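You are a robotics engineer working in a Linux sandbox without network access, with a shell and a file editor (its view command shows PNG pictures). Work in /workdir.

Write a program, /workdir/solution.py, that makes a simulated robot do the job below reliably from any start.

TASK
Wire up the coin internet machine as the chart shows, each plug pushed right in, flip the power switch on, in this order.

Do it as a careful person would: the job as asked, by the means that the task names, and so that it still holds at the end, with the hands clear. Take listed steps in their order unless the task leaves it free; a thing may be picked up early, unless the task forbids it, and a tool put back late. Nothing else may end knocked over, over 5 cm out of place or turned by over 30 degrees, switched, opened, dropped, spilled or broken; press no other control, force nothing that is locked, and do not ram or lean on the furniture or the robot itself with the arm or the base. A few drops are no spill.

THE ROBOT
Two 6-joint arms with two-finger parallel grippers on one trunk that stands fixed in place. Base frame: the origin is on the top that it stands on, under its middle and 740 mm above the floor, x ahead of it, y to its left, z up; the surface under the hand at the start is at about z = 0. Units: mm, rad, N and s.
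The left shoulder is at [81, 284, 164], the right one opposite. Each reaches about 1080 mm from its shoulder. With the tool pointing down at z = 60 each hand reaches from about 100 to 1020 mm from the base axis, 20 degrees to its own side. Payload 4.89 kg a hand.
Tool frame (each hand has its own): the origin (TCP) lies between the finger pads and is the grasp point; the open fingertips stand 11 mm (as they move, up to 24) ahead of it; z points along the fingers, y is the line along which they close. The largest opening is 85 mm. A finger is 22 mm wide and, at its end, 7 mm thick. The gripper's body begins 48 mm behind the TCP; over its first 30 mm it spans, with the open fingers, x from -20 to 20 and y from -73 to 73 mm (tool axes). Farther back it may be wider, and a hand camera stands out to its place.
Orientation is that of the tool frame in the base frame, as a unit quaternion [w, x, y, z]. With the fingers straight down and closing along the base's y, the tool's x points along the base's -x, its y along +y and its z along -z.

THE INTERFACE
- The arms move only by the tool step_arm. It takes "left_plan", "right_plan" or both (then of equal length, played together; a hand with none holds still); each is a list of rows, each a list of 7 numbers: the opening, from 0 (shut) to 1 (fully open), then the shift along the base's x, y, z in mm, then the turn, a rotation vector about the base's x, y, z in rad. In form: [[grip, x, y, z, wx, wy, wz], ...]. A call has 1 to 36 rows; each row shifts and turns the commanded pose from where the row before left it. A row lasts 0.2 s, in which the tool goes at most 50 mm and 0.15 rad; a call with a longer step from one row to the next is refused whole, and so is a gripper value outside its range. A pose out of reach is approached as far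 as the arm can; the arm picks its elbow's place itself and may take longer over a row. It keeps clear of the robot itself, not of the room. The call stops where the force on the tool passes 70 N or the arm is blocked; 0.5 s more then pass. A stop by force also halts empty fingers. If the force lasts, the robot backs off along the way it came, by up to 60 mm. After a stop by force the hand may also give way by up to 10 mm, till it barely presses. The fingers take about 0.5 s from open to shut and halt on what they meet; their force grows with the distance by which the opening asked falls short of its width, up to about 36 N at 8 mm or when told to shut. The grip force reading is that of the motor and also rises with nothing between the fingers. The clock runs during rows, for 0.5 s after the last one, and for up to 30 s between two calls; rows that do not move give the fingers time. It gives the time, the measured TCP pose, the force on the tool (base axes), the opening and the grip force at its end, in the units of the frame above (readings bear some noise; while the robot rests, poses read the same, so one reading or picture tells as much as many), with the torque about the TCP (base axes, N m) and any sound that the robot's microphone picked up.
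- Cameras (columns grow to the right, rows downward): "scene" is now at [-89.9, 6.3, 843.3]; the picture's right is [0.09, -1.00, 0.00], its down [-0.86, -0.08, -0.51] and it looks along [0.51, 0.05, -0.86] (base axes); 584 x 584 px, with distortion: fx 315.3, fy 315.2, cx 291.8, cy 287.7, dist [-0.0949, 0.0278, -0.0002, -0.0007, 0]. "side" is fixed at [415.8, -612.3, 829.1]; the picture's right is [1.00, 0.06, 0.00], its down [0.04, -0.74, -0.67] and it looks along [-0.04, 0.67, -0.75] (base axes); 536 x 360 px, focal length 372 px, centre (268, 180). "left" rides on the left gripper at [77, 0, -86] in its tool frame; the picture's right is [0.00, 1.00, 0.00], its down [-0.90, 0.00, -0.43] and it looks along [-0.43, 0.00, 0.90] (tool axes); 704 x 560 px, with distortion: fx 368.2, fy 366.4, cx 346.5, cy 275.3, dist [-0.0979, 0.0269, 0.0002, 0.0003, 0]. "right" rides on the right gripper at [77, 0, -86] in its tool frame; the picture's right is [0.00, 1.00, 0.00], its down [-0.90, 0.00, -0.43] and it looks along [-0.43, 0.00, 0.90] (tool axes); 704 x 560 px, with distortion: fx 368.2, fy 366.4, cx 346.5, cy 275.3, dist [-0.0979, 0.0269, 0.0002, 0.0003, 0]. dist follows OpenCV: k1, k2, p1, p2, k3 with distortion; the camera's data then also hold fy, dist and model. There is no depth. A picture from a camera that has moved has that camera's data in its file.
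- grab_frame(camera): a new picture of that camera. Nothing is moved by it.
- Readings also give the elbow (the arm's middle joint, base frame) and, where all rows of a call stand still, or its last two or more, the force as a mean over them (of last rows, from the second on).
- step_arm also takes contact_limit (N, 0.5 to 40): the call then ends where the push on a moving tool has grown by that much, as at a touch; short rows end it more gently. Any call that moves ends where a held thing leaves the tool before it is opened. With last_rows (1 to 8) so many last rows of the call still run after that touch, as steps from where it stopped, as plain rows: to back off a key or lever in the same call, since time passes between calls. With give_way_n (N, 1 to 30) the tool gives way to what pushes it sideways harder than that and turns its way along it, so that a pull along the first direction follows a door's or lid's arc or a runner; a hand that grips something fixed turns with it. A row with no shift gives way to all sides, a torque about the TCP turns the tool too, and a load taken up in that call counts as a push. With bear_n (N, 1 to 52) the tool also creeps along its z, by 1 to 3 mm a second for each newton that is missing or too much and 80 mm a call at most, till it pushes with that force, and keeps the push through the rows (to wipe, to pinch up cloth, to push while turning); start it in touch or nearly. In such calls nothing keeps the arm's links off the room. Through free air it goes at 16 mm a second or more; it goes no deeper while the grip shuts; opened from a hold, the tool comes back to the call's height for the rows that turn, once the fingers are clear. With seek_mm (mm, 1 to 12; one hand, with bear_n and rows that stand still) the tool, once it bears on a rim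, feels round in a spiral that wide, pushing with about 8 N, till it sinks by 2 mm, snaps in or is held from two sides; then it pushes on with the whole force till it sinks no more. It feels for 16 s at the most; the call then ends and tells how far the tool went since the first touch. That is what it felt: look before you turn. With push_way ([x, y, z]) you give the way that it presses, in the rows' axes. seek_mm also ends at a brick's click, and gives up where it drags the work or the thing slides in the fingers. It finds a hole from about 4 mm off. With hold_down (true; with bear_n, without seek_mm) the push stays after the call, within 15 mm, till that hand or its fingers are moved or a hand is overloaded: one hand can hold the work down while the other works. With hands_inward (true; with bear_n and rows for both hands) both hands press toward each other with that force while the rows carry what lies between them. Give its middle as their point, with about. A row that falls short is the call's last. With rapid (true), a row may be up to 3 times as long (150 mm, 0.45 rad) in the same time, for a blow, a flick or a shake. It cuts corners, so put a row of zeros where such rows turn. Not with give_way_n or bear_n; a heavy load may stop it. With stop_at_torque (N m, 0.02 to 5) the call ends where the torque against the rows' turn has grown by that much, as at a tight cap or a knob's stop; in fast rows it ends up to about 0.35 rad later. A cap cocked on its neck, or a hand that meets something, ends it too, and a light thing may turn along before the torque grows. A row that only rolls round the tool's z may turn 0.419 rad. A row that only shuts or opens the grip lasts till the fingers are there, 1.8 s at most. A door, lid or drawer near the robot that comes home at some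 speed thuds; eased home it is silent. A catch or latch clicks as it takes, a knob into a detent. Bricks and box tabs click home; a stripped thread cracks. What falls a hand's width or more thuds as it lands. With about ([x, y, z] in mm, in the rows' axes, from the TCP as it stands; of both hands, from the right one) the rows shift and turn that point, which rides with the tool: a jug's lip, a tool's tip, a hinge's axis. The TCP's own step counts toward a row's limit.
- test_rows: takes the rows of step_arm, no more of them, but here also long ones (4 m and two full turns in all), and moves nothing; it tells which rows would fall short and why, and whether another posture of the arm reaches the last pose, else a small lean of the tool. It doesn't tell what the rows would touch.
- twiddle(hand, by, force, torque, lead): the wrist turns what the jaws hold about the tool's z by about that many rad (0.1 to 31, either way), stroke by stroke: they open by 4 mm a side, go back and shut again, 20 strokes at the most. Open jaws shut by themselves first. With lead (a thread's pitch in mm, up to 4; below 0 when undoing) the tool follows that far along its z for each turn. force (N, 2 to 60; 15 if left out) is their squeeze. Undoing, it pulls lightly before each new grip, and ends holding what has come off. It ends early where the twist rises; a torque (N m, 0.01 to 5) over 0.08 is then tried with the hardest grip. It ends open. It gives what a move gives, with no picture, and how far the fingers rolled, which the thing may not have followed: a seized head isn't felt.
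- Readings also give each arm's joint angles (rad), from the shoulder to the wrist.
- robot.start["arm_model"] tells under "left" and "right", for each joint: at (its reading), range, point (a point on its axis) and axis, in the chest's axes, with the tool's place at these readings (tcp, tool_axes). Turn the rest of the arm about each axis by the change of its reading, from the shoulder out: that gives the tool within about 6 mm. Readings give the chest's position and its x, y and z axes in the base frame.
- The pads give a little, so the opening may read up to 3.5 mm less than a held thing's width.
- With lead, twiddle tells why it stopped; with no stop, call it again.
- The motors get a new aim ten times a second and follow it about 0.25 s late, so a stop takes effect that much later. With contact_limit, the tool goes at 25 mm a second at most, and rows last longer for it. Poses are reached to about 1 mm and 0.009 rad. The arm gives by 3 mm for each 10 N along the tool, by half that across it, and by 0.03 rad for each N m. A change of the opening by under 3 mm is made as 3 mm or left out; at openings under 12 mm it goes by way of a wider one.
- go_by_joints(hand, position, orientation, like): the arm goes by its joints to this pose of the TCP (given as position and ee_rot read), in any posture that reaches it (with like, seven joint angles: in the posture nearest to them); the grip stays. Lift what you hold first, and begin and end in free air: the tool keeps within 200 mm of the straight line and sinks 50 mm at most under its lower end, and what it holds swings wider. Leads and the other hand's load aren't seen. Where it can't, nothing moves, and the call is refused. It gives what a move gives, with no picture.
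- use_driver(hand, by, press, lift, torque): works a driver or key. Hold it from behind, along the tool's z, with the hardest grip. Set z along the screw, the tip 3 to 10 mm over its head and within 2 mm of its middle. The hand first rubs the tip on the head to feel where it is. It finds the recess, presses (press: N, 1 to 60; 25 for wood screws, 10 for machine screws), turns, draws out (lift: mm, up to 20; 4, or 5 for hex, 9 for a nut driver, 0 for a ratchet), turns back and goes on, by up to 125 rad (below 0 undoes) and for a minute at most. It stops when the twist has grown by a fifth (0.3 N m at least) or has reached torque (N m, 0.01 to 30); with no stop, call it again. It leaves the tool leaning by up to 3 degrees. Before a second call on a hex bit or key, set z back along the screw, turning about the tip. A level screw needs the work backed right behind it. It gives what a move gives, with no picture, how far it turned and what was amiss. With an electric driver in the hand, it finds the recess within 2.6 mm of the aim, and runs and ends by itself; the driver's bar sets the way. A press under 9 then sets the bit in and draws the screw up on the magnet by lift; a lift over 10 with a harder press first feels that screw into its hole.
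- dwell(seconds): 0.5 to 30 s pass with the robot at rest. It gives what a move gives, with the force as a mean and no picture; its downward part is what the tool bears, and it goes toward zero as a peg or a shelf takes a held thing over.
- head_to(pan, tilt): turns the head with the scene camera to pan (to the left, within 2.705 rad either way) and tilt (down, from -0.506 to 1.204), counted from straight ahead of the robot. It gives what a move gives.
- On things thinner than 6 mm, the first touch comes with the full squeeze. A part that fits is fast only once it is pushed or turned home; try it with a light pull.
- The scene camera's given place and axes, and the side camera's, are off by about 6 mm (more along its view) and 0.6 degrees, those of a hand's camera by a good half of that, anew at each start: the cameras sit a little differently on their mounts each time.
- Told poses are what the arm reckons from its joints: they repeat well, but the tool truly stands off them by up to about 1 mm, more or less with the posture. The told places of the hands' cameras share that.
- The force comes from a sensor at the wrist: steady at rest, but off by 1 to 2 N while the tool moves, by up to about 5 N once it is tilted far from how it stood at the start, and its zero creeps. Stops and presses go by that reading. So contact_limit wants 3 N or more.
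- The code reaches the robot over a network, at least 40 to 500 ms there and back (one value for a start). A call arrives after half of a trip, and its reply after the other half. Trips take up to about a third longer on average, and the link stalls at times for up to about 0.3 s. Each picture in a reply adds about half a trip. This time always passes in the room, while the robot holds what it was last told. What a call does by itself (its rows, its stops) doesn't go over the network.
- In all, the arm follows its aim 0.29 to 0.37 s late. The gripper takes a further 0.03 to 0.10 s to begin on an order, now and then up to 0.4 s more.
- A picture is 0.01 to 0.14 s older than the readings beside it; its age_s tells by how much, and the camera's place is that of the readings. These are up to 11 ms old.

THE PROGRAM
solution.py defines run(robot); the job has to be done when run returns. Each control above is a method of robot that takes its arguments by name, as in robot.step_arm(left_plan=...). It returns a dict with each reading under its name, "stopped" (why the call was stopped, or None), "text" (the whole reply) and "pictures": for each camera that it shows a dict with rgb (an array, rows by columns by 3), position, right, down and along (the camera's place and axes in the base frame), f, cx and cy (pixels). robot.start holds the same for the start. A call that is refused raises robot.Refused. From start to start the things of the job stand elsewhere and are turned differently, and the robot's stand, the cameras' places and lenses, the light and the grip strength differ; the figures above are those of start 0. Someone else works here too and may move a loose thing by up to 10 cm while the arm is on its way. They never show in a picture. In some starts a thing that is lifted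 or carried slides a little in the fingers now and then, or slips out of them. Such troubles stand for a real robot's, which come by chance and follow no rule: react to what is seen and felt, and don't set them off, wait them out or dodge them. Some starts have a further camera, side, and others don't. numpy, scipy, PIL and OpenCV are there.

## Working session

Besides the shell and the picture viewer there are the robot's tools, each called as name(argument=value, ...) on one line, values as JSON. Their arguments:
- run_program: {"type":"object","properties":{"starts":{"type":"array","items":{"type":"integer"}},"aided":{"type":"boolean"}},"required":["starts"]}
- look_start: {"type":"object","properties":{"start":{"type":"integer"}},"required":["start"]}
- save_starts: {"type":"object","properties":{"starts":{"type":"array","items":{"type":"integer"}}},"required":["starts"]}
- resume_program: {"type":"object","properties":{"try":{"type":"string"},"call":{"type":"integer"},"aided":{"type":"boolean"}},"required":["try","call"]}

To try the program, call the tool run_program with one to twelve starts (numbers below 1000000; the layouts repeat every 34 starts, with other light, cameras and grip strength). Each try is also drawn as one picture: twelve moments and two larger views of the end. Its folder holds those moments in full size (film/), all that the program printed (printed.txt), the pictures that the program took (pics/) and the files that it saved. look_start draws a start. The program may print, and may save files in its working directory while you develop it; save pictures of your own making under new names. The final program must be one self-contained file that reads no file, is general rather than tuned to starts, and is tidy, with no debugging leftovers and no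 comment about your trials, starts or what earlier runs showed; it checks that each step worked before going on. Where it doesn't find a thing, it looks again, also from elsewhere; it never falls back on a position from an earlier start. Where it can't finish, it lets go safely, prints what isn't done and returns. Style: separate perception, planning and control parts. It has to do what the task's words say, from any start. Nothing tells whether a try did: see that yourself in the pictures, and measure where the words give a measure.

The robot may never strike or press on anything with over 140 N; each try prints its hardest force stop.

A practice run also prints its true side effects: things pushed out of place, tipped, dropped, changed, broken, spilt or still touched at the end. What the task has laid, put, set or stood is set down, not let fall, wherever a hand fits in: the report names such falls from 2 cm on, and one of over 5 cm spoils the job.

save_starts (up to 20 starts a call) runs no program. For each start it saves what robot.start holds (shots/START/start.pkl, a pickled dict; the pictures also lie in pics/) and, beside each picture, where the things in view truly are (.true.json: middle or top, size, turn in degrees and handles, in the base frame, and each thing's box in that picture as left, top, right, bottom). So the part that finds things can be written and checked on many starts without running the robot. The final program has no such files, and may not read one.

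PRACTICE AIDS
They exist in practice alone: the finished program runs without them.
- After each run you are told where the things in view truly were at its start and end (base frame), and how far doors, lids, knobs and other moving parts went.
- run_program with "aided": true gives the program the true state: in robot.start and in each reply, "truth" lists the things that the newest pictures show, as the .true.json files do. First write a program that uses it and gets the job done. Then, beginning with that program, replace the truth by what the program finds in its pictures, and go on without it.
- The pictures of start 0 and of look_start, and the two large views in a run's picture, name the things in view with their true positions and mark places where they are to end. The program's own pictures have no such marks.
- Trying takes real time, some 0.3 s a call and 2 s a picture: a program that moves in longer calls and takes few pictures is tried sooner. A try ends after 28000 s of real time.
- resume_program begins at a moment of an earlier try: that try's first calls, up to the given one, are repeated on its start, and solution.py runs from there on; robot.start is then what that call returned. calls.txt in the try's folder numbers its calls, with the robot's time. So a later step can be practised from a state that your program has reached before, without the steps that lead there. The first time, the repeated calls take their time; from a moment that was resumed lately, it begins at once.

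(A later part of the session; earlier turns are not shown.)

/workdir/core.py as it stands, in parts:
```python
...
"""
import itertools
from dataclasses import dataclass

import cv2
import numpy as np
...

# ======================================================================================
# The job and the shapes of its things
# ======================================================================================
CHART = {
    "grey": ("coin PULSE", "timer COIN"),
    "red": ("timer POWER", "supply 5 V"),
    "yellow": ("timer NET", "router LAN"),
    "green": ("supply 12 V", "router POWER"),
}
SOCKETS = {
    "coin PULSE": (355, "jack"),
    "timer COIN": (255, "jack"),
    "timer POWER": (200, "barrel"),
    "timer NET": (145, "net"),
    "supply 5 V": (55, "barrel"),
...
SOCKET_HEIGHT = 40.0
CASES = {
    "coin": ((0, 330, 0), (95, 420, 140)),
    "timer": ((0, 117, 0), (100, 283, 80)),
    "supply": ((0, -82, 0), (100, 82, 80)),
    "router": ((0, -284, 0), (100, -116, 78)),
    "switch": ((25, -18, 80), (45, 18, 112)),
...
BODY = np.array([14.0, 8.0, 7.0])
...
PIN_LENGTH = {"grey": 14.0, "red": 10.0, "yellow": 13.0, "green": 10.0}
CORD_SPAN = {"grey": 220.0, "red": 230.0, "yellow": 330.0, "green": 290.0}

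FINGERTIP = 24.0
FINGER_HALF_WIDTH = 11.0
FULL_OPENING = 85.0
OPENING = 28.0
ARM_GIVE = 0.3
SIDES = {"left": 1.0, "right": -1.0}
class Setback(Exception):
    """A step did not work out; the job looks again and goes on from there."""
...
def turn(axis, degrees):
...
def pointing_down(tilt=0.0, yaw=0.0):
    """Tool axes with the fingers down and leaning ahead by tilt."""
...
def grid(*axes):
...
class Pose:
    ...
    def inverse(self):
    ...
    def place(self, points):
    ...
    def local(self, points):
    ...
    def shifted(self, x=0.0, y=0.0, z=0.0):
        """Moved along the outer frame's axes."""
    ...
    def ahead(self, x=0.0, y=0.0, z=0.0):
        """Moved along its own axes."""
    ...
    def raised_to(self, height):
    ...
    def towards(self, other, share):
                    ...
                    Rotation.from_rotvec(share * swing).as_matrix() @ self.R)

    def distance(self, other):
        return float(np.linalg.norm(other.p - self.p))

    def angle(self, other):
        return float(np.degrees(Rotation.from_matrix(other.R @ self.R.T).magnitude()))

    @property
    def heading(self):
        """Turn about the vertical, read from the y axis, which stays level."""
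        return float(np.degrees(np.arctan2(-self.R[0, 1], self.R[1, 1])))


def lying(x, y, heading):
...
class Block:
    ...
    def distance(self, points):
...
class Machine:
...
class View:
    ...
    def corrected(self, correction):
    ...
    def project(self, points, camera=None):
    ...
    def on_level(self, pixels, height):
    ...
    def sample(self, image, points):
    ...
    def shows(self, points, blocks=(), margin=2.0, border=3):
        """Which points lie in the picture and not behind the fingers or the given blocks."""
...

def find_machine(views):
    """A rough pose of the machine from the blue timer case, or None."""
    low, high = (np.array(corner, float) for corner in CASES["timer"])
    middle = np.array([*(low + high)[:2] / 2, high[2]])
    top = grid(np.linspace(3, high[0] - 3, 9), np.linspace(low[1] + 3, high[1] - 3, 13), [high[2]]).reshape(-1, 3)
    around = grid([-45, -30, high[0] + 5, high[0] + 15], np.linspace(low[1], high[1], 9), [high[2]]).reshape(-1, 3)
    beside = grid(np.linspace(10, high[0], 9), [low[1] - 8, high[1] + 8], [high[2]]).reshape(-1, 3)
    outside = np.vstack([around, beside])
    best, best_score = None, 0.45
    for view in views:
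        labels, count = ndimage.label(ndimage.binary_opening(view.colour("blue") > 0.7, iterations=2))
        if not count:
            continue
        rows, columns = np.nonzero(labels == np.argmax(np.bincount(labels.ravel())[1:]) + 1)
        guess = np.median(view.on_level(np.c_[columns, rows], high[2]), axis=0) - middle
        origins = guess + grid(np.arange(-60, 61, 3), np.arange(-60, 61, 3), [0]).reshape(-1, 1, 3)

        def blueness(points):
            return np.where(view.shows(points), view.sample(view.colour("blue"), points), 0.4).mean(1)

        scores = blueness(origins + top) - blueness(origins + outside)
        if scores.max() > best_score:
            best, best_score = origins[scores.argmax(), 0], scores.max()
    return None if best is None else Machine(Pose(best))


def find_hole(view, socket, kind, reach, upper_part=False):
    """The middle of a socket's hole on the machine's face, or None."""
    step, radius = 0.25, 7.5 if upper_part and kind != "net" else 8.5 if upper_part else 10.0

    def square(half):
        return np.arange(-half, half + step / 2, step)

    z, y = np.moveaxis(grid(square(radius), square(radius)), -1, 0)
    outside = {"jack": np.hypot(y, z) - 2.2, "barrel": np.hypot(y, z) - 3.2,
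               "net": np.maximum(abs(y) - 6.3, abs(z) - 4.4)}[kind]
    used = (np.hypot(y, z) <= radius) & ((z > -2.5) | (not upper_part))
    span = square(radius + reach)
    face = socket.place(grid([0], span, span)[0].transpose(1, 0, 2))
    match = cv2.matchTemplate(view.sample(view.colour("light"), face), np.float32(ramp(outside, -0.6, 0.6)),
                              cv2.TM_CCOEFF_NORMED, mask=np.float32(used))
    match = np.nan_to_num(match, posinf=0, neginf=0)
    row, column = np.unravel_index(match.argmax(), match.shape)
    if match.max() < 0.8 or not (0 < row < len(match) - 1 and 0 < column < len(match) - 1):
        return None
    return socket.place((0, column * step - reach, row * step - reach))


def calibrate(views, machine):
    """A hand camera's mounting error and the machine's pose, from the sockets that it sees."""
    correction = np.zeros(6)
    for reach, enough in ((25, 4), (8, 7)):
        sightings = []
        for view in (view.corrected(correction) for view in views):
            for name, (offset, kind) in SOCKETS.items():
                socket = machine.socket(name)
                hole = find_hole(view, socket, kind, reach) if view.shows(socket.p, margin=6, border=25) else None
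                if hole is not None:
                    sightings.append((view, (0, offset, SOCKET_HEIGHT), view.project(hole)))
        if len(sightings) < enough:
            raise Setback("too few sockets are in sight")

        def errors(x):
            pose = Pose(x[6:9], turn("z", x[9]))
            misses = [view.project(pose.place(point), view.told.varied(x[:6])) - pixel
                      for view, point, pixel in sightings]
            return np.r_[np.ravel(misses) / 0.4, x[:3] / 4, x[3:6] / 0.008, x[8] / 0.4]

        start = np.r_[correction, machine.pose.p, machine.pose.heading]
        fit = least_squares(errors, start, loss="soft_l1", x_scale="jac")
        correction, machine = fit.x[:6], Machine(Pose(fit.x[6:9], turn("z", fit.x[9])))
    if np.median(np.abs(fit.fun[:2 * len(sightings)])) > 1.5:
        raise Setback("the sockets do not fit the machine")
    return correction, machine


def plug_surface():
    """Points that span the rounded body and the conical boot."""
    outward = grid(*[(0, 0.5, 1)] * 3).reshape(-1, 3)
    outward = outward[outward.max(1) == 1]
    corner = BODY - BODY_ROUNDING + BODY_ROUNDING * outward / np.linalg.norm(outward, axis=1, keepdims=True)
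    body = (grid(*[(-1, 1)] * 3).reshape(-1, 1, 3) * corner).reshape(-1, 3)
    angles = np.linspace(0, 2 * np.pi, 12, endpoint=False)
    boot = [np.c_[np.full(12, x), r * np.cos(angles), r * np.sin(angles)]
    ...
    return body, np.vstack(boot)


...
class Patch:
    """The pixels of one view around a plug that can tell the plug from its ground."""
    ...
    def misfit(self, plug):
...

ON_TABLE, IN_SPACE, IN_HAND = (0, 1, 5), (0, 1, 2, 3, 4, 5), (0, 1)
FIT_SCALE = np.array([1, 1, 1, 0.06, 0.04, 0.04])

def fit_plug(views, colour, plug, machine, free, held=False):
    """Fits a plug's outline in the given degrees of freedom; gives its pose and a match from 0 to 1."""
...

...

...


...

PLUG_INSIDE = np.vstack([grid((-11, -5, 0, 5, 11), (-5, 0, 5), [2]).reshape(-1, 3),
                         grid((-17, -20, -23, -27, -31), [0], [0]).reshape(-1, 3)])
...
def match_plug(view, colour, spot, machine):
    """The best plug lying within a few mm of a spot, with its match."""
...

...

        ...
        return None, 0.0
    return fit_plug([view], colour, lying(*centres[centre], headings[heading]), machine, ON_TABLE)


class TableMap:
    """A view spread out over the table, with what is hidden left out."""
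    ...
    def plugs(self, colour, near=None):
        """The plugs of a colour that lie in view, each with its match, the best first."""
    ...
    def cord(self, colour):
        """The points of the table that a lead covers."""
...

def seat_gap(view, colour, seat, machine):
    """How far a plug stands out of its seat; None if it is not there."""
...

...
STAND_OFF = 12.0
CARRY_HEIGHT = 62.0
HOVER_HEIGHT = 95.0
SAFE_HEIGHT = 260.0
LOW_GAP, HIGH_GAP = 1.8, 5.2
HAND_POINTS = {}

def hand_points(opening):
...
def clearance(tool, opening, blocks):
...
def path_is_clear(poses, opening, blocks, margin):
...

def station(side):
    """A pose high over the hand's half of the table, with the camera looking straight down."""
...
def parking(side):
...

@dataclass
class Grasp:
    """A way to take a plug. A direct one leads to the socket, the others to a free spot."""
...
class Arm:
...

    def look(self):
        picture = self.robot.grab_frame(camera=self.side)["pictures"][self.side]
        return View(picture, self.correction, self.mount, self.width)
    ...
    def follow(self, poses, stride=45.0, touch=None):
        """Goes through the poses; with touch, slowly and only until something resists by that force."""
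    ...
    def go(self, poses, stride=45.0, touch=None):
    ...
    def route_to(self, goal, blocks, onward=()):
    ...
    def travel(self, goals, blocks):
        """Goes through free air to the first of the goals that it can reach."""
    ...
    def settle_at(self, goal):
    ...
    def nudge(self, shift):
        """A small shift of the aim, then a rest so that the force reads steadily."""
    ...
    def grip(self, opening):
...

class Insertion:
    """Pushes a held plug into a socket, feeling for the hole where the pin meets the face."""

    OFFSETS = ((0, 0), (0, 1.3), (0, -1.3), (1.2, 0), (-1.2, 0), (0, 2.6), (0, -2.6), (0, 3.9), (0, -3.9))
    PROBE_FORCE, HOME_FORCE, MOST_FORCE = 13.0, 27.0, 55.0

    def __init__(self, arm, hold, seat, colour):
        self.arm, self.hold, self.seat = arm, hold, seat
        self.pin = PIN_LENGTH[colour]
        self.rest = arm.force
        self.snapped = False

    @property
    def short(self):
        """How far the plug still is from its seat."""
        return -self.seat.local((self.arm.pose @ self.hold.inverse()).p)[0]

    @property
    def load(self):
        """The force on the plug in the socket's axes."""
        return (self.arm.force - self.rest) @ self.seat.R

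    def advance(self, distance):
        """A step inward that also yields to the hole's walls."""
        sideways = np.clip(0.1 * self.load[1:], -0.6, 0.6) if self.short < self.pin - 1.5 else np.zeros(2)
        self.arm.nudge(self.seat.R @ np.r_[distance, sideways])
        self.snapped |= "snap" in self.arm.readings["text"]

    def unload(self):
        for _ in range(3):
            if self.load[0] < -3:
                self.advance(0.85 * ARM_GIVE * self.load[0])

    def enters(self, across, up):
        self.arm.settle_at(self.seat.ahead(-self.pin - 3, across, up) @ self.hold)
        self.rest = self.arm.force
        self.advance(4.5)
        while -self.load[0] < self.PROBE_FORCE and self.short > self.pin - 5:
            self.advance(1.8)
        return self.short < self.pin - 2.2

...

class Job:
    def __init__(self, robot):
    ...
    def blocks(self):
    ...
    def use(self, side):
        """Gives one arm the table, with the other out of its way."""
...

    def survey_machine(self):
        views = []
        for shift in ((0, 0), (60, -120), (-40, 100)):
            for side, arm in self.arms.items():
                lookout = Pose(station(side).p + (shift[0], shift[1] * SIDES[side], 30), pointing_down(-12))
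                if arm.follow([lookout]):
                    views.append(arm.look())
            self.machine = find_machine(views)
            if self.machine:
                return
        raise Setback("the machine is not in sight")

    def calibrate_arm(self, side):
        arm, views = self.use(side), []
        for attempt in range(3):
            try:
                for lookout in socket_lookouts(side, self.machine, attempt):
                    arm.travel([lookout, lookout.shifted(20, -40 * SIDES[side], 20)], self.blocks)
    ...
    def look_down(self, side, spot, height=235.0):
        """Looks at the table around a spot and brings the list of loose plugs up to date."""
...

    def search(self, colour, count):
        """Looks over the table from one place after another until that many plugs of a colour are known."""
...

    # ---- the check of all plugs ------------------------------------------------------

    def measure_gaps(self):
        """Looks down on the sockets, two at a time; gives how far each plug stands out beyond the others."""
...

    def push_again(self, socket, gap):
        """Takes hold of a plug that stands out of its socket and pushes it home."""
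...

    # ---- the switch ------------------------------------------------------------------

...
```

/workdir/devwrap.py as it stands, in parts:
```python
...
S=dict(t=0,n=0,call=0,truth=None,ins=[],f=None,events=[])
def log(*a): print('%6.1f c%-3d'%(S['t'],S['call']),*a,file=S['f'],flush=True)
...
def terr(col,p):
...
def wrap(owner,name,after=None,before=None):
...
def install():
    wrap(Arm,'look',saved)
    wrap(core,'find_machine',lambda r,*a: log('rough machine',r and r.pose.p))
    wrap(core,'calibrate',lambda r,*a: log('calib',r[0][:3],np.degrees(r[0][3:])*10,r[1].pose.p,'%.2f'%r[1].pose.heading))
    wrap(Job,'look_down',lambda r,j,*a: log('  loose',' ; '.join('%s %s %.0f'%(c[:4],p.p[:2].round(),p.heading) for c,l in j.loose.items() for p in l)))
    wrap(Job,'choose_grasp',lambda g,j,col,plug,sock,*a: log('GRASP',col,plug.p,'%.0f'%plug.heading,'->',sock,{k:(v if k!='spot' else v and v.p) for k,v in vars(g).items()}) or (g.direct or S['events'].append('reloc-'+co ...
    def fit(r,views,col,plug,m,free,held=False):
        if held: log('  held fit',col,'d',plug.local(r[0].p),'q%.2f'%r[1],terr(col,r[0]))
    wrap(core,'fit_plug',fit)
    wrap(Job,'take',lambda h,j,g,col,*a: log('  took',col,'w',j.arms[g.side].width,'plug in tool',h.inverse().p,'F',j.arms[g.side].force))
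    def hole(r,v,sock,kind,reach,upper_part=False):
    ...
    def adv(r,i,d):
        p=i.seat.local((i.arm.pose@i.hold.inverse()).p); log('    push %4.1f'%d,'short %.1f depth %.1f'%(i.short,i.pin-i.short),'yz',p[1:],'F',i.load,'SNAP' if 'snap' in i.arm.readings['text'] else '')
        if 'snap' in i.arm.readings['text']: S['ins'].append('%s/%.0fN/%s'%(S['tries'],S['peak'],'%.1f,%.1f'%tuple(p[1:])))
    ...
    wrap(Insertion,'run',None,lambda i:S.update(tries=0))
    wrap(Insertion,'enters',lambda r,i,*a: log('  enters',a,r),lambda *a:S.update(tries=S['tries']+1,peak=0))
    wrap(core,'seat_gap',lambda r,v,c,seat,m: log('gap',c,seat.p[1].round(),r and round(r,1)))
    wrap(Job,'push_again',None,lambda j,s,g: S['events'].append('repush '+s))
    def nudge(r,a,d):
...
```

View /workdir/tmp/a.png

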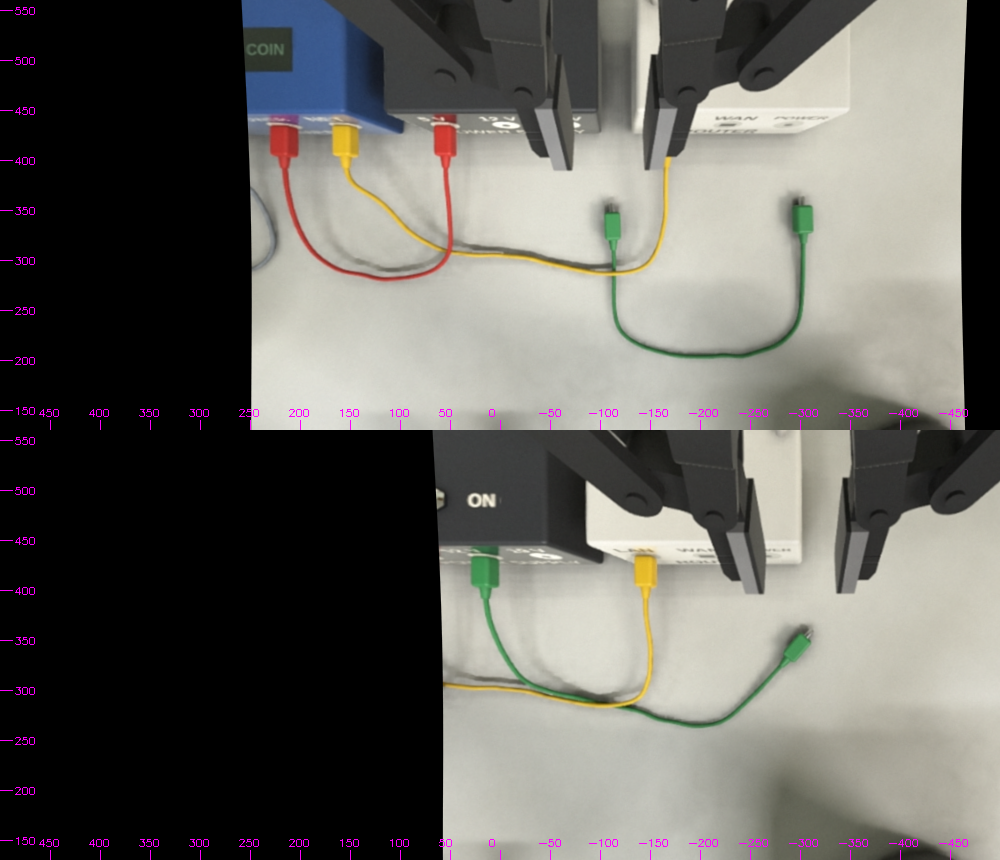

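```bash
cd /workdir && cp core.py core_v1.py && python - <<'E'
s=open('core.py').read()
def rep(a,b,cnt=1):
    global s
    assert s.count(a)>=1,a
    s=s.replace(a,b,cnt)
def between(a,b,new):
    global s
    i=s.index(a); j=s.index(b,i)
    s=s[:i]+new+s[j:]

rep('''import itertools
from dataclasses import dataclass
''','''import itertools
from collections import Counter
from dataclasses import dataclass, replace
''')
rep('''CORD_SPAN = {"grey": 220.0, "red": 230.0, "yellow": 330.0, "green": 290.0}
''','''CORD_SPAN = {"grey": 220.0, "red": 230.0, "yellow": 330.0, "green": 290.0}
CORD_HEIGHT = 3.0
LOOP_REACH = 140.0
''')

# ---- calibration with several guesses
between('def calibrate(views, machine):','def plug_surface():','''def sight_sockets(views, machine, reach):
    """Each hole that is found near its expected place, as view, point on the machine and pixel."""
    sightings = []
    for view, (name, (offset, kind)) in itertools.product(views, SOCKETS.items()):
        socket = machine.socket(name)
        hole = find_hole(view, socket, kind, reach) if view.shows(socket.p, margin=6, border=25) else None
        if hole is not None:
            sightings.append((view, (0, offset, SOCKET_HEIGHT), view.project(hole)))
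    return sightings


def fit_sockets(views, machine):
    """A camera's mounting error, the machine's pose and the number of holes that bear them out."""
    correction = np.zeros(6)
    for reach in (25, 8):
        sightings = sight_sockets([view.corrected(correction) for view in views], machine, reach)
        if len(sightings) < 4:
            return correction, machine, 0

        def errors(x):
            pose = Pose(x[6:9], turn("z", x[9]))
            misses = [view.project(pose.place(point), view.told.varied(x[:6])) - pixel
                      for view, point, pixel in sightings]
            return np.r_[np.ravel(misses) / 0.4, x[:3] / 4, x[3:6] / 0.008, x[8] / 0.4]

        start = np.r_[correction, machine.pose.p, machine.pose.heading]
        fit = least_squares(errors, start, loss="soft_l1", x_scale="jac")
        correction, machine = fit.x[:6], Machine(Pose(fit.x[6:9], turn("z", fit.x[9])))
    misses = np.linalg.norm(fit.fun[:2 * len(sightings)].reshape(-1, 2), axis=1)
    return correction, machine, int((misses < 3).sum())


def calibrate(views, machine):
    """The best fit of the sockets; their even spacing calls for trying the neighbouring places too."""
    fits = [fit_sockets(views, Machine(machine.pose.ahead(y=shift))) for shift in (0, 40, -40)]
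    correction, machine, count = max(fits, key=lambda fit: fit[2])
    if count < 7:
        raise Setback("too few sockets are in sight")
    return correction, machine


''')
rep('''ON_TABLE, IN_SPACE, IN_HAND = (0, 1, 5), (0, 1, 2, 3, 4, 5), (0, 1)''','''ON_TABLE, IN_HAND = (0, 1, 5), (0, 1)''')
rep('''def seat_gap(view''','''def cord_sites(points, plug):
    """Poses on a stretch of cord with x along it and toward its plug, the nearest first."""
    sites = []
    distances = np.linalg.norm(points - plug.p, axis=1)
    for point in points[np.argsort(distances)][(np.sort(distances) > 32) & (np.sort(distances) < 130)]:
        near = points[np.linalg.norm(points - point, axis=1) < 11, :2]
        if len(near) < 12 or any(np.linalg.norm(site.p - point) < 12 for site in sites):
            continue
        (across, along), axes = np.linalg.eigh(np.cov(near.T))
        if across < 5 and along > 22:
            x, y = np.copysign(1, axes[:, 1] @ (plug.p - point)[:2]) * axes[:, 1]
            sites.append(lying(*near.mean(0), np.degrees(np.arctan2(y, x))))
    return sites[:7]


def seat_gap(view''')

rep('''LOW_GAP, HIGH_GAP = 1.8, 5.2
''','''TOUCHING, LOW_GAP, HIGH_GAP = -1.5, 1.8, 5.2
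DIRECT, SHIFT, DRAG = "plug to socket", "plug to free spot", "cord to free spot"
''')

between('@dataclass\nclass Grasp:','# ======================================================================================\n# Control','''def hanging_height(points, seats):
    """How high a cord hangs at these places when it is plugged in at the seats."""
    reach = np.min([np.linalg.norm(points[:, :2] - seat.p[:2], axis=1) for seat in seats], axis=0)
    return np.interp(reach, (40, 170), (SOCKET_HEIGHT, CORD_HEIGHT))


def coming_loop(colour, machine):
    """Points along the course that a lead takes once both its plugs are in."""
    left, right = (SOCKETS[name][0] for name in CHART[colour])
    corners = [(0, left), (45 - LOOP_REACH, left), (-LOOP_REACH, left - 40),
               (-LOOP_REACH, right + 40), (45 - LOOP_REACH, right), (0, right)]
    points = machine.pose.place(np.vstack([np.linspace((*a, 0), (*b, 0), 30) for a, b in zip(corners, corners[1:])]))
    points[:, 2] = hanging_height(points, [machine.seat(name) for name in CHART[colour]])
    return points


def room(spots, cords):
    """The free space around spots on the table; a cord takes more of it the higher it hangs."""
    distances = np.linalg.norm(np.atleast_2d(spots)[:, None, :2] - cords[:, :2], axis=2)
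    return (distances - 0.4 * cords[:, 2]).min(1, initial=200)


@dataclass
class Errand:
    """A plug and its socket. One that lies where an earlier lead will hang is only moved aside."""
    colour: str
    plug: Pose
    socket: str
    aside: bool = False


def pair_up(colour, plugs, seated, machine):
    """Gives a lead's loose plugs the open sockets so that the cord does not cross itself."""
    sockets = [name for name in CHART[colour] if name not in seated]
    if len(plugs) < len(sockets):
        sockets.sort(key=lambda name: sum(machine.seat(name).distance(plug) for plug in plugs))
    from_left = sorted(plugs, key=lambda plug: -machine.pose.local(plug.p)[1])
    return [Errand(colour, plug, socket) for plug, socket in zip(from_left, sockets)]


def next_errand(colour, loose, seated, machine, failures):
    """Clears the lead's course first; then takes the end that leaves the other one best placed."""
    colours = list(CHART)
    for later in colours[colours.index(colour) + 1:] if failures["aside"] < 5 else ():
        for errand in pair_up(later, loose[later], seated, machine):
            if room(errand.plug.p, coming_loop(colour, machine))[0] < 22:
                return replace(errand, aside=True)
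    hanging = np.vstack([np.zeros((0, 3)), *(coming_loop(name, machine) for name in set(seated.values()))])
    ends = pair_up(colour, loose[colour], seated, machine)
    if not ends:
        raise Setback(f"the {colour} plug has gone")

    def awkwardness(errand):
        seat = machine.seat(errand.socket)
        return 250 * failures[errand.socket] + sum(
            8 * max(0, 90 - room(end.plug.p, hanging)[0]) - seat.distance(end.plug) for end in ends if end is not errand)

    return min(ends, key=awkwardness)


@dataclass
class Grasp:
    """A way to take a plug, by its body or at a site on its cord."""
    kind: str
    lean: float
    slide: float
    gap: float
    opening: float
    flipped: bool = False
    cost: float = 0.0
    site: Pose = Pose()
    spot: Pose = None

    @property
    def hold(self):
        """The tool's pose in the plug's frame."""
        axes = turn("y", -self.lean) @ pointing_down(0, 180 if self.flipped else 0)
        height = self.gap - BODY[2] + FINGER_HALF_WIDTH * abs(np.sin(np.radians(self.lean)))
        return self.site @ Pose((self.slide, 0, height), axes).ahead(z=-FINGERTIP)

    def way_down(self, plug):
        """The tool's poses over the plug, just short of it and around it."""
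        tool = plug @ self.hold
        return [tool.ahead(z=-45).raised_to(HOVER_HEIGHT), tool.ahead(z=-22), tool]

    def way_on(self, plug, seat, colour):
        """The plug's poses from where it lies to the front of its socket, or to the free spot."""
        if self.kind == DRAG:
            off = plug.shifted(z=9)
            back = off.shifted(*-15 * (plug @ self.site).R[:, 0])
            return [off, back, back.towards(self.spot.shifted(z=9), 0.5), self.spot.shifted(z=9), self.spot.shifted(z=3)]
        if self.kind == SHIFT:
            return [*way_up(plug, seat), self.spot.raised_to(CARRY_HEIGHT), self.spot.shifted(z=1)]
        front = seat.ahead(-PIN_LENGTH[colour] - STAND_OFF)
        return [*way_up(plug, seat), front.ahead(-8).raised_to(CARRY_HEIGHT), front]


def way_up(plug, seat):
    """Off the table, out from under the row of sockets and up over the cords."""
    off = plug.shifted(z=6)
    out = off.shifted(*-max(seat.local(plug.p)[0] + 40, 0) * seat.R[:, 0])
    return [off, out, out.raised_to(CARRY_HEIGHT)]


class Surroundings:
    """What lies around a plug: the cases, other plugs, cords on the table and cords in the air."""

    def __init__(self, errand, table, loose, seated):
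        self.errand, self.table = errand, table
        self.plug, self.machine = plug, machine = errand.plug, table.machine
        self.seat = machine.seat(errand.socket)
        self.mate = next((machine.seat(name) for name in CHART[errand.colour] if name in seated), None)
        others = [other for other in loose if other is not plug] + [machine.seat(name) for name in seated]
        self.blocks = [*machine.blocks.values(),
                       *(Block(other, -BODY, BODY + (8, 0, 0)) for other in others if other.distance(plug) < 200)]
        self.sites = cord_sites(table.cord(errand.colour), plug)
        cords = {colour: self.cord_in_space(colour, seated) for colour in CHART}
        stiff_ends = [machine.seat(name).place(grid(np.arange(-60, 10, 2), [0], [0]).reshape(-1, 3)) for name in seated]
        self.own = cords.pop(errand.colour)
        self.others = np.vstack([*cords.values(), *stiff_ends])
        earlier = itertools.takewhile(lambda colour: colour != errand.colour, CHART)
        coming = [coming_loop(colour, machine) for colour in earlier if not set(CHART[colour]) <= set(seated)]
        own_far = self.own[np.linalg.norm(self.own - plug.p, axis=1) > 90]
        self.clutter = np.vstack([self.others[::2], own_far[::2], *coming])

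    def cord_in_space(self, colour, seated):
        """A lead's points at their likely heights, less the plug itself."""
        points, view = self.table.cord(colour), self.table.view
        along, across, _ = np.abs(self.plug.local(points)).T
        heights = np.full(len(points), CORD_HEIGHT)
        seats = [self.machine.seat(name) for name in CHART[colour] if name in seated]
        if colour == self.errand.colour:
            points, heights = (values[(along > 34) | (across > 15)] for values in (points, heights))
        elif ((along < 13) & (across < 4)).sum() >= 3:
            heights[np.hypot(along, across) < 40] = 11.0
        if not len(points):
            return points
        if seats:
            heights = np.maximum(heights, hanging_height(points, seats))
        return view.on_level(view.project(points), heights[:, None])

    def in_reach_of(self, tool, opening):
        """The heights of the cord points that fingers at this pose would meet."""
        own = self.own[np.abs(tool.local(self.own)[:, 1]) > 10]
        points = np.vstack([self.others, own])
        points = points[np.linalg.norm(points - tool.p, axis=1) < 70]
        met = np.zeros(len(points), bool)
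        for share in (0.4, 0.7, 1.0):
            x, y, z = np.abs(tool.local(points * (1, 1, share))).T
            met |= (x < FINGER_HALF_WIDTH + 1) & (y < opening / 2 + np.where(points[:, 2] > 12, 9, 7))
        return points[met, 2]

    def snags(self, grasp):
        """How much cord the fingers would land on or pinch; infinite where a hanging one would be caught."""
        heights = self.in_reach_of(self.plug @ grasp.hold, grasp.opening)
        along, across, _ = np.abs(self.plug.local(self.others)).T
        overhead = (along < 24) & (across < 8) & (self.others[:, 2] > 12) & (grasp.kind != DRAG)
        return np.inf if (heights > 12).sum() + overhead.sum() > 3 else int((heights > grasp.gap).sum())

    def has_room(self, grasp):
        poses = grasp.way_down(self.plug)
        above_table = poses[-1].place(hand_points(grasp.opening))[:, 2].min() > grasp.gap - 1
        return above_table and all(clearance(pose, grasp.opening, self.blocks) > 2.5 for pose in poses)

    def lets_through(self, grasp, poses):
        """Whether the hand's way keeps off the cases and, low over the table, off hanging cords."""
        if not path_is_clear(poses, 16.0, self.machine.blocks.values(), 3):
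            return False
        passed = [start.towards(end, share) for start, end in zip(poses, poses[1:]) for share in (0.25, 0.5, 0.75, 1)]
        return grasp.kind != DRAG or all((self.in_reach_of(pose, 6.0) > 20).sum() <= 3 for pose in passed)


def grasp_options(around, failures):
    """Grasps with room for the hand, the most promising first."""
    options = []
    widths = ((OPENING, 0.0), (22.0, 0.6))
    gaps = ((LOW_GAP, 0.0), (HIGH_GAP, 0.8))
    for lean in () if around.errand.aside else (15, 10, 20, 5, 0, 27):
        for slide, (gap, a), (opening, b) in itertools.product((-2, -7), gaps, widths):
            options.append(Grasp(DIRECT, lean, slide, gap, opening, cost=abs(lean - 15) / 10 + abs(slide + 2) / 8 + a + b))
    for lean, flipped in itertools.product((0, -15, 15, -30, 30, -42, 42), (False, True)):
        cost = abs(lean) / 20 + 2 * flipped
        for slide, (gap, a), (opening, b) in itertools.product((0, -8, 8, -15, 15), gaps, widths):
            options.append(Grasp(SHIFT, lean, slide + lean / 8, gap, opening, flipped, 6 + cost + abs(slide) / 8 + a + b))
        for site in around.sites if abs(lean) < 40 else ():
            options.append(Grasp(DRAG, lean, 0, TOUCHING, 22.0, flipped, 11 + cost + site.distance(around.plug) / 20,
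                                 around.plug.inverse() @ site))
    for grasp in options:
        snags = around.snags(grasp)
        grasp.cost += 4.5 * failures[grasp.kind] + (9 + snags / 5 if snags > 1 else 0)
    tried = set()
    for grasp in sorted(options, key=lambda grasp: grasp.cost):
        posture = (grasp.kind, grasp.lean, grasp.flipped, grasp.site)
        if posture in tried or np.isinf(grasp.cost) or not around.has_room(grasp):
            continue
        if grasp.kind != DIRECT or clearance(around.seat @ grasp.hold, OPENING, around.machine.blocks.values()) > 1.5:
            tried.add(posture)
            yield grasp


def free_spots(around, bases):
    """Places where a plug can be laid to be taken again for its socket, the best first."""
    plug, machine = around.plug, around.machine
    offsets = grid(np.arange(-230, -40, 10), np.arange(-260, 261, 10), [0]).reshape(-1, 3)
    spots = around.seat.place(offsets) * (1, 1, 0) + (0, 0, BODY[2])
    cost = np.linalg.norm(spots - plug.p, axis=1) + 0.3 * np.linalg.norm(offsets, axis=1)
    cost += 400 * (np.linalg.norm(spots - plug.p, axis=1) < 20)
    cost += 200 * ~around.table.view.shows(spots, machine.blocks.values(), margin=8, border=20)
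    cost += 14 * np.maximum(0, 42 - room(spots, around.clutter))
    for base in bases:
        cost += 6 * np.maximum(0, 335 - np.linalg.norm(spots[:, :2] - base[:2], axis=1))
    if around.mate is not None:
        cost += 20 * np.maximum(0, np.linalg.norm(spots - around.mate.p, axis=1) - CORD_SPAN[around.errand.colour])
    chosen = []
    for spot in spots[np.argsort(cost)]:
        if len(chosen) < 6 and all(np.linalg.norm(spot - other) > 30 for other in chosen):
            chosen.append(spot)
    return [lying(*spot[:2], machine.pose.heading) for spot in chosen]


def plans(around, failures, bases):
    """Each grasp with the hand's poses from over the plug to its goal, where nothing is in the way."""
    spots = free_spots(around, bases)
    for grasp in grasp_options(around, failures):
        for spot in {DIRECT: [None], SHIFT: spots[:2], DRAG: spots}[grasp.kind]:
            plan = replace(grasp, spot=spot)
            down = plan.way_down(around.plug)
            onward = [pose @ plan.hold for pose in plan.way_on(around.plug, around.seat, around.errand.colour)]
            if around.lets_through(plan, [down[-1], *onward]):
                yield plan, down + onward + ([around.seat.ahead(8) @ plan.hold] if plan.kind == DIRECT else [])


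''')

# ---- insertion
between('class Insertion:','class Job:','''class Insertion:
    """Pushes a held plug into a socket, feeling for the hole where the pin meets the face."""

    OFFSETS = ((0, 0), (0, 1.3), (0, -1.3), (1.2, 0), (-1.2, 0), (0, 2.6), (0, -2.6))
    HOME_FORCE, MOST_FORCE = 27.0, 55.0

    def __init__(self, arm, hold, seat, colour):
        self.arm, self.hold, self.seat = arm, hold, seat
        self.pin = PIN_LENGTH[colour]
        self.rest = arm.force
        self.snapped = False

    @property
    def depth(self):
        """How far the pin is past the face."""
        return self.pin + self.seat.local((self.arm.pose @ self.hold.inverse()).p)[0]

    @property
    def load(self):
        """The force on the plug in the socket's axes."""
        return (self.arm.force - self.rest) @ self.seat.R

    def advance(self, distance):
        """A step inward that also yields to the hole's walls."""
        sideways = np.clip(0.1 * self.load[1:], -0.6, 0.6) if self.depth > 1.5 else np.zeros(2)
        self.arm.nudge(self.seat.R @ np.r_[distance, sideways])
        self.snapped |= "snap" in self.arm.readings["text"]

    def unload(self):
        for _ in range(3):
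            if self.load[0] < -3:
                self.advance(0.85 * ARM_GIVE * self.load[0])

    def push(self):
        """Pushes until the plug is home or stands fast outside; tells which."""
        trail, home = [], False
        while len(trail) < 30 and self.arm.holds_plug and self.depth < self.pin + 4:
            depth, force = self.depth, -self.load[0]
            stalled = any(force > earlier + 12 and depth < reached + 0.8 for reached, earlier in trail)
            home = stalled and force > self.HOME_FORCE and (self.snapped or depth > self.pin - 1.5)
            if home or (stalled and depth < 4.5) or force > self.MOST_FORCE:
                break
            trail.append((depth, force))
            self.advance(2.0)
        self.unload()
        return home or self.snapped

    def run(self):
        for across, up in self.OFFSETS:
            self.arm.settle_at(self.seat.ahead(-self.pin - 3, across, up) @ self.hold)
            self.rest = self.arm.force
            self.advance(4.0)
            if self.push():
                return True
            if not self.arm.holds_plug:
                break
            slipped = self.depth > 4.5
            self.arm.nudge(-(self.depth + 3) * self.seat.R[:, 0])
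            if slipped:
                break
        return False


''')
rep('''    def look(self):
''','''    @property
    def holds_plug(self):
        return self.opening == 0 and 12.5 < self.width < 17.8

    def look(self):
''')

between('    def survey_machine(self):','    def calibrate_arm(self','''    def survey_machine(self):
        """Finds the timer from high up, then looks at it once more from right in front."""
        for side, x, y in (("left", 400, 200), ("right", 400, -200), ("left", 460, 60), ("left", 360, 360)):
            arm = self.arms[side]
            other = self.arms["left" if side == "right" else "right"]
            other.follow([parking(other.side)])
            if arm.follow([Pose((x, y, 370), pointing_down(-12))]):
                self.machine = find_machine(arm.look())
            if self.machine:
                arm = self.use("left")
                timer = self.machine.pose.place((-40, SOCKETS["timer POWER"][0], 350))
                arm.travel([Pose(timer, pointing_down(-12))], self.blocks)
                self.machine = find_machine(arm.look()) or self.machine
                return
        raise Setback("the machine is not in sight")

''')
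between('def find_machine(views):','def find_hole(','''def find_machine(view):
    """A rough pose of the machine from the blue timer case, or None."""
    low, high = (np.array(corner, float) for corner in CASES["timer"])
    middle = np.array([*(low + high)[:2] / 2, high[2]])
    top = grid(np.linspace(3, high[0] - 3, 9), np.linspace(low[1] + 3, high[1] - 3, 13), [high[2]]).reshape(-1, 3)
    around = grid([-45, -30, high[0] + 5, high[0] + 15], np.linspace(low[1], high[1], 9), [high[2]]).reshape(-1, 3)
    beside = grid(np.linspace(10, high[0], 9), [low[1] - 8, high[1] + 8], [high[2]]).reshape(-1, 3)
    labels, count = ndimage.label(ndimage.binary_opening(view.colour("blue") > 0.7, iterations=2))
    if not count:
        return None
    rows, columns = np.nonzero(labels == np.argmax(np.bincount(labels.ravel())[1:]) + 1)
    guess = np.median(view.on_level(np.c_[columns, rows], high[2]), axis=0) - middle
    origins = guess + grid(np.arange(-60, 61, 3), np.arange(-60, 61, 3), [0]).reshape(-1, 1, 3)

    def blueness(points):
        return np.where(view.shows(points), view.sample(view.colour("blue"), points), 0.4).mean(1)

    scores = blueness(origins + top) - blueness(origins + np.vstack([around, beside]))
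    return Machine(Pose(origins[scores.argmax(), 0])) if scores.max() > 0.45 else None


''')

between('    def search(self, colour, count):','    # ---- the check of all plugs','''    def search(self, colour):
        """Looks over the table from one place after another until a lead's loose plugs are known."""
        for spot in itertools.product((330, 430, 230), (260, -260, 0)):
            if len(self.loose[colour]) < len(self.open_sockets(colour)):
                self.look_down(side_for(spot), spot, 320)

    def pick_errand(self, colour, failures):
        """The next thing to do for a lead, with a fresh look at its plug and the hand that has looked."""
        self.search(colour)
        errand = next_errand(colour, self.loose, self.seated, self.machine, failures)
        for _ in range(3):
            spot = errand.plug.p + ((0, 0, 0), (-25, 20, 0), (15, -25, 0))[failures["looks"] % 3]
            side = side_for(spot + self.machine.seat(errand.socket).p)
            if failures["reach"] % 2:
                side = next(other for other in SIDES if other != side)
            table = self.look_down(side, spot)
            errand = next_errand(colour, self.loose, self.seated, self.machine, failures)
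            if np.linalg.norm(errand.plug.p - spot) < 70:
                break
        return errand, table, self.arms[side]

    # ---- one plug --------------------------------------------------------------------

    def open_sockets(self, colour):
        return [name for name in CHART[colour] if name not in self.seated]

    def choose_grasp(self, arm, errand, table, failures):
        """The best grasp that the arm can see through, with the route to it."""
        around = Surroundings(errand, table, sum(self.loose.values(), []), self.seated)
        bases = [each.base for each in self.arms.values()]
        for grasp, (hover, *onward) in itertools.islice(plans(around, failures, bases), 40):
            route = arm.route_to(hover, self.blocks, onward)
            if route:
                return grasp, route
        failures.update(["reach", errand.socket])
        raise Setback(f"no grasp reaches the {errand.colour} plug")

    def close_on(self, arm, grasp, plug):
        """Lowers the fingers around a plug or its cord, by feel, and shuts them."""
        _, near, tool = grasp.way_down(plug)
        arm.go([near], stride=25)
        if not arm.follow([tool], stride=4, touch=5):
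            if arm.pose.distance(tool) > 4.5:
                raise Setback("the fingers meet something beside the plug")
            arm.follow([arm.pose.ahead(z=-1)])
        arm.grip(0.0)

    def take_plug(self, arm, grasp, errand):
        """Takes a plug from the table; gives the tool's pose in the plug's frame."""
        colour = errand.colour
        plug, match = match_plug(arm.look(), colour, errand.plug.p, arm.machine)
        if match < 0.5 or plug.distance(errand.plug) > 7 or plug.angle(errand.plug) > 15:
            raise Setback(f"the {colour} plug is not where it was")
        self.close_on(arm, grasp, plug)
        if not arm.holds_plug:
            raise Setback(f"the fingers do not close on the {colour} plug alone")
        view = arm.look()
        offset = view.tool.local(plug.p)[1]
        held, match = fit_plug(view, colour, plug.shifted(*-offset * view.tool.R[:, 1]), arm.machine, IN_HAND, True)
        if match < 0.4:
            raise Setback(f"the {colour} plug is not between the fingers")
        return held.inverse() @ view.tool

    def take_cord(self, arm, grasp, errand):
        self.close_on(arm, grasp, errand.plug)
        if arm.width > 10:
            raise Setback(f"the fingers do not close on the {errand.colour} cord alone")
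        return errand.plug.inverse() @ arm.pose

    def carry(self, arm, grasp, hold, way):
        arm.way_back = [*(pose @ hold for pose in way[2::-1]), arm.pose] if grasp.kind != DRAG else None
        arrived = arm.follow([pose @ hold for pose in way], stride=20, touch=5)
        if grasp.kind != DRAG and not arm.holds_plug:
            raise Setback("the plug has left the fingers")
        set_down = grasp.kind != DIRECT and arm.pose.distance(way[-1] @ hold) < 8
        if not arrived and not set_down:
            raise Setback("the lead is held back")

    def release(self, arm):
        """Opens the fingers and draws them off upward."""
        arm.grip(23.0)
        away = arm.pose.ahead(z=-22)
        arm.follow([away, away.ahead(z=-15).raised_to(HOVER_HEIGHT)], stride=20)
        arm.opening, arm.way_back = OPENING, None

    def plug_in(self, arm, hold, colour, socket):
        seat = arm.machine.seat(socket)
        view = arm.look()
        expected = view.tool @ hold.inverse()
        held, match = fit_plug(view, colour, expected, arm.machine, IN_HAND, True)
        if match < 0.4 or abs(expected.local(held.p)[0]) > 2.0:
            raise Setback(f"the {colour} plug has slid in the fingers")
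        hole = find_hole(view, arm.machine.socket(socket), SOCKETS[socket][1], 5, upper_part=True)
        if hole is not None:
            seat = seat.ahead(y=seat.local(hole)[1] - expected.local(held.p)[1])
        home = Insertion(arm, hold, seat, colour).run()
        if home or not arm.holds_plug:
            self.release(arm)
            home = home or self.push_again(socket, colour, 5.0)
        if not home:
            raise Setback(f"the {colour} plug does not go into {socket}")
        self.seated[socket] = colour

    def let_go(self, arm):
        """Lays what the hand may hold back where it came from, and lifts the hand."""
        if arm.opening == 0 and arm.width > 3 and arm.way_back:
            *way, down = arm.way_back
            if arm.pose.p[2] > down.p[2] + 12:
                arm.follow([arm.pose.shifted(*-8 * self.machine.pose.R[:, 0]).raised_to(way[0].p[2]), *way], 20, 7)
            arm.follow([arm.pose.shifted(z=down.p[2] + 0.5 - arm.pose.p[2])], stride=3, touch=4)
        if arm.pose.p[2] < HOVER_HEIGHT - 5 or arm.opening == 0:
            self.release(arm)

    def attempt(self, colour, failures):
        """One errand for a lead: a plug goes into its socket, or else to a better place."""
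        errand, table, arm = self.pick_errand(colour, failures)
        failures["aside"] += errand.aside
        grasp, route = self.choose_grasp(arm, errand, table, failures)
        try:
            arm.opening = grasp.opening
            arm.go(route)
            hold = (self.take_cord if grasp.kind == DRAG else self.take_plug)(arm, grasp, errand)
            way = grasp.way_on(arm.pose @ hold.inverse(), arm.machine.seat(errand.socket), errand.colour)
            self.carry(arm, grasp, hold, way)
            self.loose[errand.colour].remove(errand.plug)
            if grasp.kind == DIRECT:
                self.plug_in(arm, hold, colour, errand.socket)
            else:
                self.loose[errand.colour].append(grasp.spot)
                self.release(arm)
        except Setback:
            failures.update([grasp.kind, "looks"])
            self.let_go(arm)
            raise
        for key in (DIRECT, SHIFT, DRAG, "reach"):
            del failures[key]

    def wire(self, colour):
        if not self.open_sockets(colour):
            return
        middle = coming_loop(colour, self.machine).mean(0)
        self.look_down(side_for(middle), middle, 320)
        failures = Counter()
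        for _ in range(24):
            try:
                self.attempt(colour, failures)
            except Setback as setback:
                print(f"Trying again: {setback}.")
            if not self.open_sockets(colour):
                return
        raise Setback(f"the {colour} lead could not be plugged in")

''')
between('    def push_again(self, socket, gap):','    # ---- the switch','''    def push_again(self, socket, colour, gap):
        """Takes hold of a plug that stands out of its socket and pushes it home; tells whether it is."""
        arm = self.use(side_for(self.machine.seat(socket).p))
        seat = arm.machine.seat(socket)
        for lean in (15, 10, 5):
            grasp = Grasp(DIRECT, lean, -4, LOW_GAP, OPENING)
            hover, *down = grasp.way_down(seat.ahead(-gap))
            route = arm.route_to(hover, self.blocks, [*down, seat.ahead(8) @ grasp.hold])
            if route and clearance(seat @ grasp.hold, OPENING, self.blocks) > 1.5:
                arm.go(route)
                if arm.follow(down, stride=5, touch=5):
                    arm.grip(0.0)
                home = arm.holds_plug and Insertion(arm, grasp.hold, seat, colour).push()
                self.release(arm)
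                return home
        return False

    def all_seated(self):
        """Checks every plug; one that stands out is pushed again, one that has come out counts as loose."""
        doubtful = {socket: gap for socket, gap in self.measure_gaps().items() if gap is None or gap > 1.8}
        for socket, gap in doubtful.items():
            if not self.push_again(socket, self.seated[socket], gap or 0.0):
                del self.seated[socket]
        return len(self.seated) == 2 * len(CHART)

''')
rep('''def station(side):''','''def side_for(point):
    return "left" if point[1] >= 0 else "right"


def station(side):''')

# ---- single-view fit
between('def fit_plug(views,','PLUG_INSIDE =','''def fit_plug(view, colour, plug, machine, free, held=False):
    """Fits a plug's outline in the given degrees of freedom; gives its pose and a match from 0 to 1."""
    free = list(free)

    def varied(x):
        change = np.zeros(6)
        change[free] = x * FIT_SCALE[free]
        return plug.varied(change)

    def misfits(x):
        return np.r_[0.08 * x, patch.misfit(varied(x))]

    def slopes(x, step=0.05):
        here = misfits(x)
        return np.column_stack([(misfits(x + step * unit) - here) / step for unit in np.eye(len(x))])

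    x = np.zeros(len(free))
    for band in (5.0, 3.0):
        patch = Patch(view, colour, varied(x), machine, band, held)
        x = least_squares(misfits, x, jac=slopes, loss="soft_l1", f_scale=0.3, max_nfev=20, xtol=1e-3, ftol=1e-4).x
    plug = varied(x)
    if patch.shown < 0.4 or patch.contrast < 0.4:
        return plug, 0.0
    return plug, float(1 - 2 * np.abs(patch.misfit(plug)).mean())


''')
s=s.replace('fit_plug([view],','fit_plug(view,')
open('core.py','w').write(s)

d=open('devwrap.py').read()
i=d.index("    wrap(Job,'choose_grasp'"); j=d.index("    def fit(")
d=d[:i]+'''    def cg(r,j,arm,e,*a):
        g=r[0]; log('GRASP',e.colour,e.plug.p[:2],'%.0f'%e.plug.heading,'->',e.socket,'ASIDE' if e.aside else '',arm.side,g.kind,'lean',g.lean,'slide',g.slide,'gap',g.gap,'open',g.opening,'flip' if g.flipped else '','cost %.1f'%g.cost,'site',g.site.p[:2],'spot',g.spot and g.spot.p[:2],terr(e.colour,e.plug))
        if g.kind!=DIRECT: S['events'].append(('aside-' if e.aside else '')+('drag-' if g.kind==DRAG else 'shift-')+e.colour)
    wrap(Job,'choose_grasp',cg)
'''+d[j:]
d=d.replace("wrap(Job,'take',lambda h,j,g,col,*a: log('  took',col,'w',j.arms[g.side].width,'plug in tool',h.inverse().p,'F',j.arms[g.side].force))",
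"[wrap(Job,n,lambda h,j,arm,g,e: log('  took',e.colour,'w',arm.width,'plug in tool',h.inverse().p,'F',arm.force,'z',arm.pose.p[2])) for n in('take_plug','take_cord')]")
d=d.replace("'short %.1f depth %.1f'%(i.short,i.pin-i.short)","'short %.1f depth %.1f'%(i.pin-i.depth,i.depth)")
d=d.replace("""    wrap(Insertion,'enters',lambda r,i,*a: log('  enters',a,r),lambda *a:S.update(tries=S['tries']+1,peak=0))""","""    def pushed(r,i):
        log('  pushed',r,'snap',i.snapped)
        if not(r and i.snapped): S['events'].append('blocked' if not r else 'nosnap')
    wrap(Insertion,'push',pushed,lambda *a:S.update(tries=S.get('tries',0)+1,peak=0))""")
d=d.replace("lambda j,s,g: S['events']","lambda j,s,c,g: S['events']")
d=d.replace("def fit(r,views,col,plug,m,free,held=False):","def fit(r,view,col,plug,m,free,held=False):")
d=d.replace("wrap(core,'find_machine'","wrap(core,'fit_sockets',lambda r,*a: log('  fit sockets',r[1].pose.p,r[2]))\n    wrap(core,'find_machine'")
open('devwrap.py','w').write(d)
E
python -c "import core, devwrap" && cat > t_plan.py <<'E'
from dv import *
import sys,time
from collections import Counter
def show(run,n,col,seated,fail=Counter(),aside=False,near=None):
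    v=load(run,n); t=TableMap(v,v.machine)
    loose={c:[p for p,_ in t.plugs(c) if all(np.linalg.norm(p.p-v.on_level(v.project(v.machine.seat(s).p),7)[0])>15 for s in seated)] for c in CHART}
    for c in CHART: loose[c]=loose[c][:2-sum(s in seated for s in CHART[c])]
    e=next_errand(col,loose,seated,v.machine,fail); t0=time.time()
    a=Surroundings(e,t,sum(loose.values(),[]),seated)
    print(run,n,e.colour,e.plug.p,round(e.plug.heading),e.socket,e.aside,'sites',[(s.p[:2].round(),round(s.heading)) for s in a.sites])
    for k,(g,poses) in enumerate(itertools.islice(plans(a,fail,[np.array([60,420.]),np.array([60,-420.])]),4)):
        print('  ',g.kind,g.lean,g.slide,g.gap,g.opening,g.flipped,round(g.cost,1),g.site.p,g.spot and g.spot.p)
    print('   time %.1f'%(time.time()-t0))
def st(*names): return {n:c for c in CHART for n in CHART[c] if n in names}
G=CHART['grey'];R=CHART['red']
if __name__=='__main__':
    show('009_start4',10,'grey',{})
    show('009_start4',22,'red',st(*G,'supply 5 V'))
    for n in(30,32,41): show('009_start4',n,'yellow',st(*G,*R,'router LAN'))
    for n in(33,35,40): show('009_start27',n,'yellow',st(*G,*R,'router LAN'))
    show('009_start9',10,'grey',{})
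E
python t_plan.py
```

```text
009_start4 10 grey [328.16 204.03   7.  ] -22 timer COIN False sites [(array([299., 216.]), -22), (array([288., 221.]), -21), (array([276., 226.]), -22), (array([265., 230.]), -22), (array([253., 236.]), -25), (array([243., 241.]), -30), (array([232., 249.]), -42)]
   plug to socket 15 -2 1.8 28.0 False 0.0 [0. 0. 0.] None
   plug to socket 10 -2 1.8 28.0 False 0.5 [0. 0. 0.] None
   plug to socket 20 -2 1.8 28.0 False 0.5 [0. 0. 0.] None
   plug to socket 5 -2 1.8 28.0 False 1.0 [0. 0. 0.] None
   time 0.2
009_start4 22 yellow [372.8  145.22   7.  ] -1 timer NET True sites [(array([341., 146.]), -5), (array([327., 147.]), -3), (array([314., 147.]), 0), (array([302., 147.]), 0), (array([291., 147.]), -2), (array([276., 147.]), 9), (array([265., 143.]), 29)]
   plug to free spot 0 0.0 1.8 28.0 False 6.0 [0. 0. 0.] [342.63 240.2    7.  ]
   plug to free spot 0 0.0 1.8 28.0 False 6.0 [0. 0. 0.] [182.59 110.24   7.  ]
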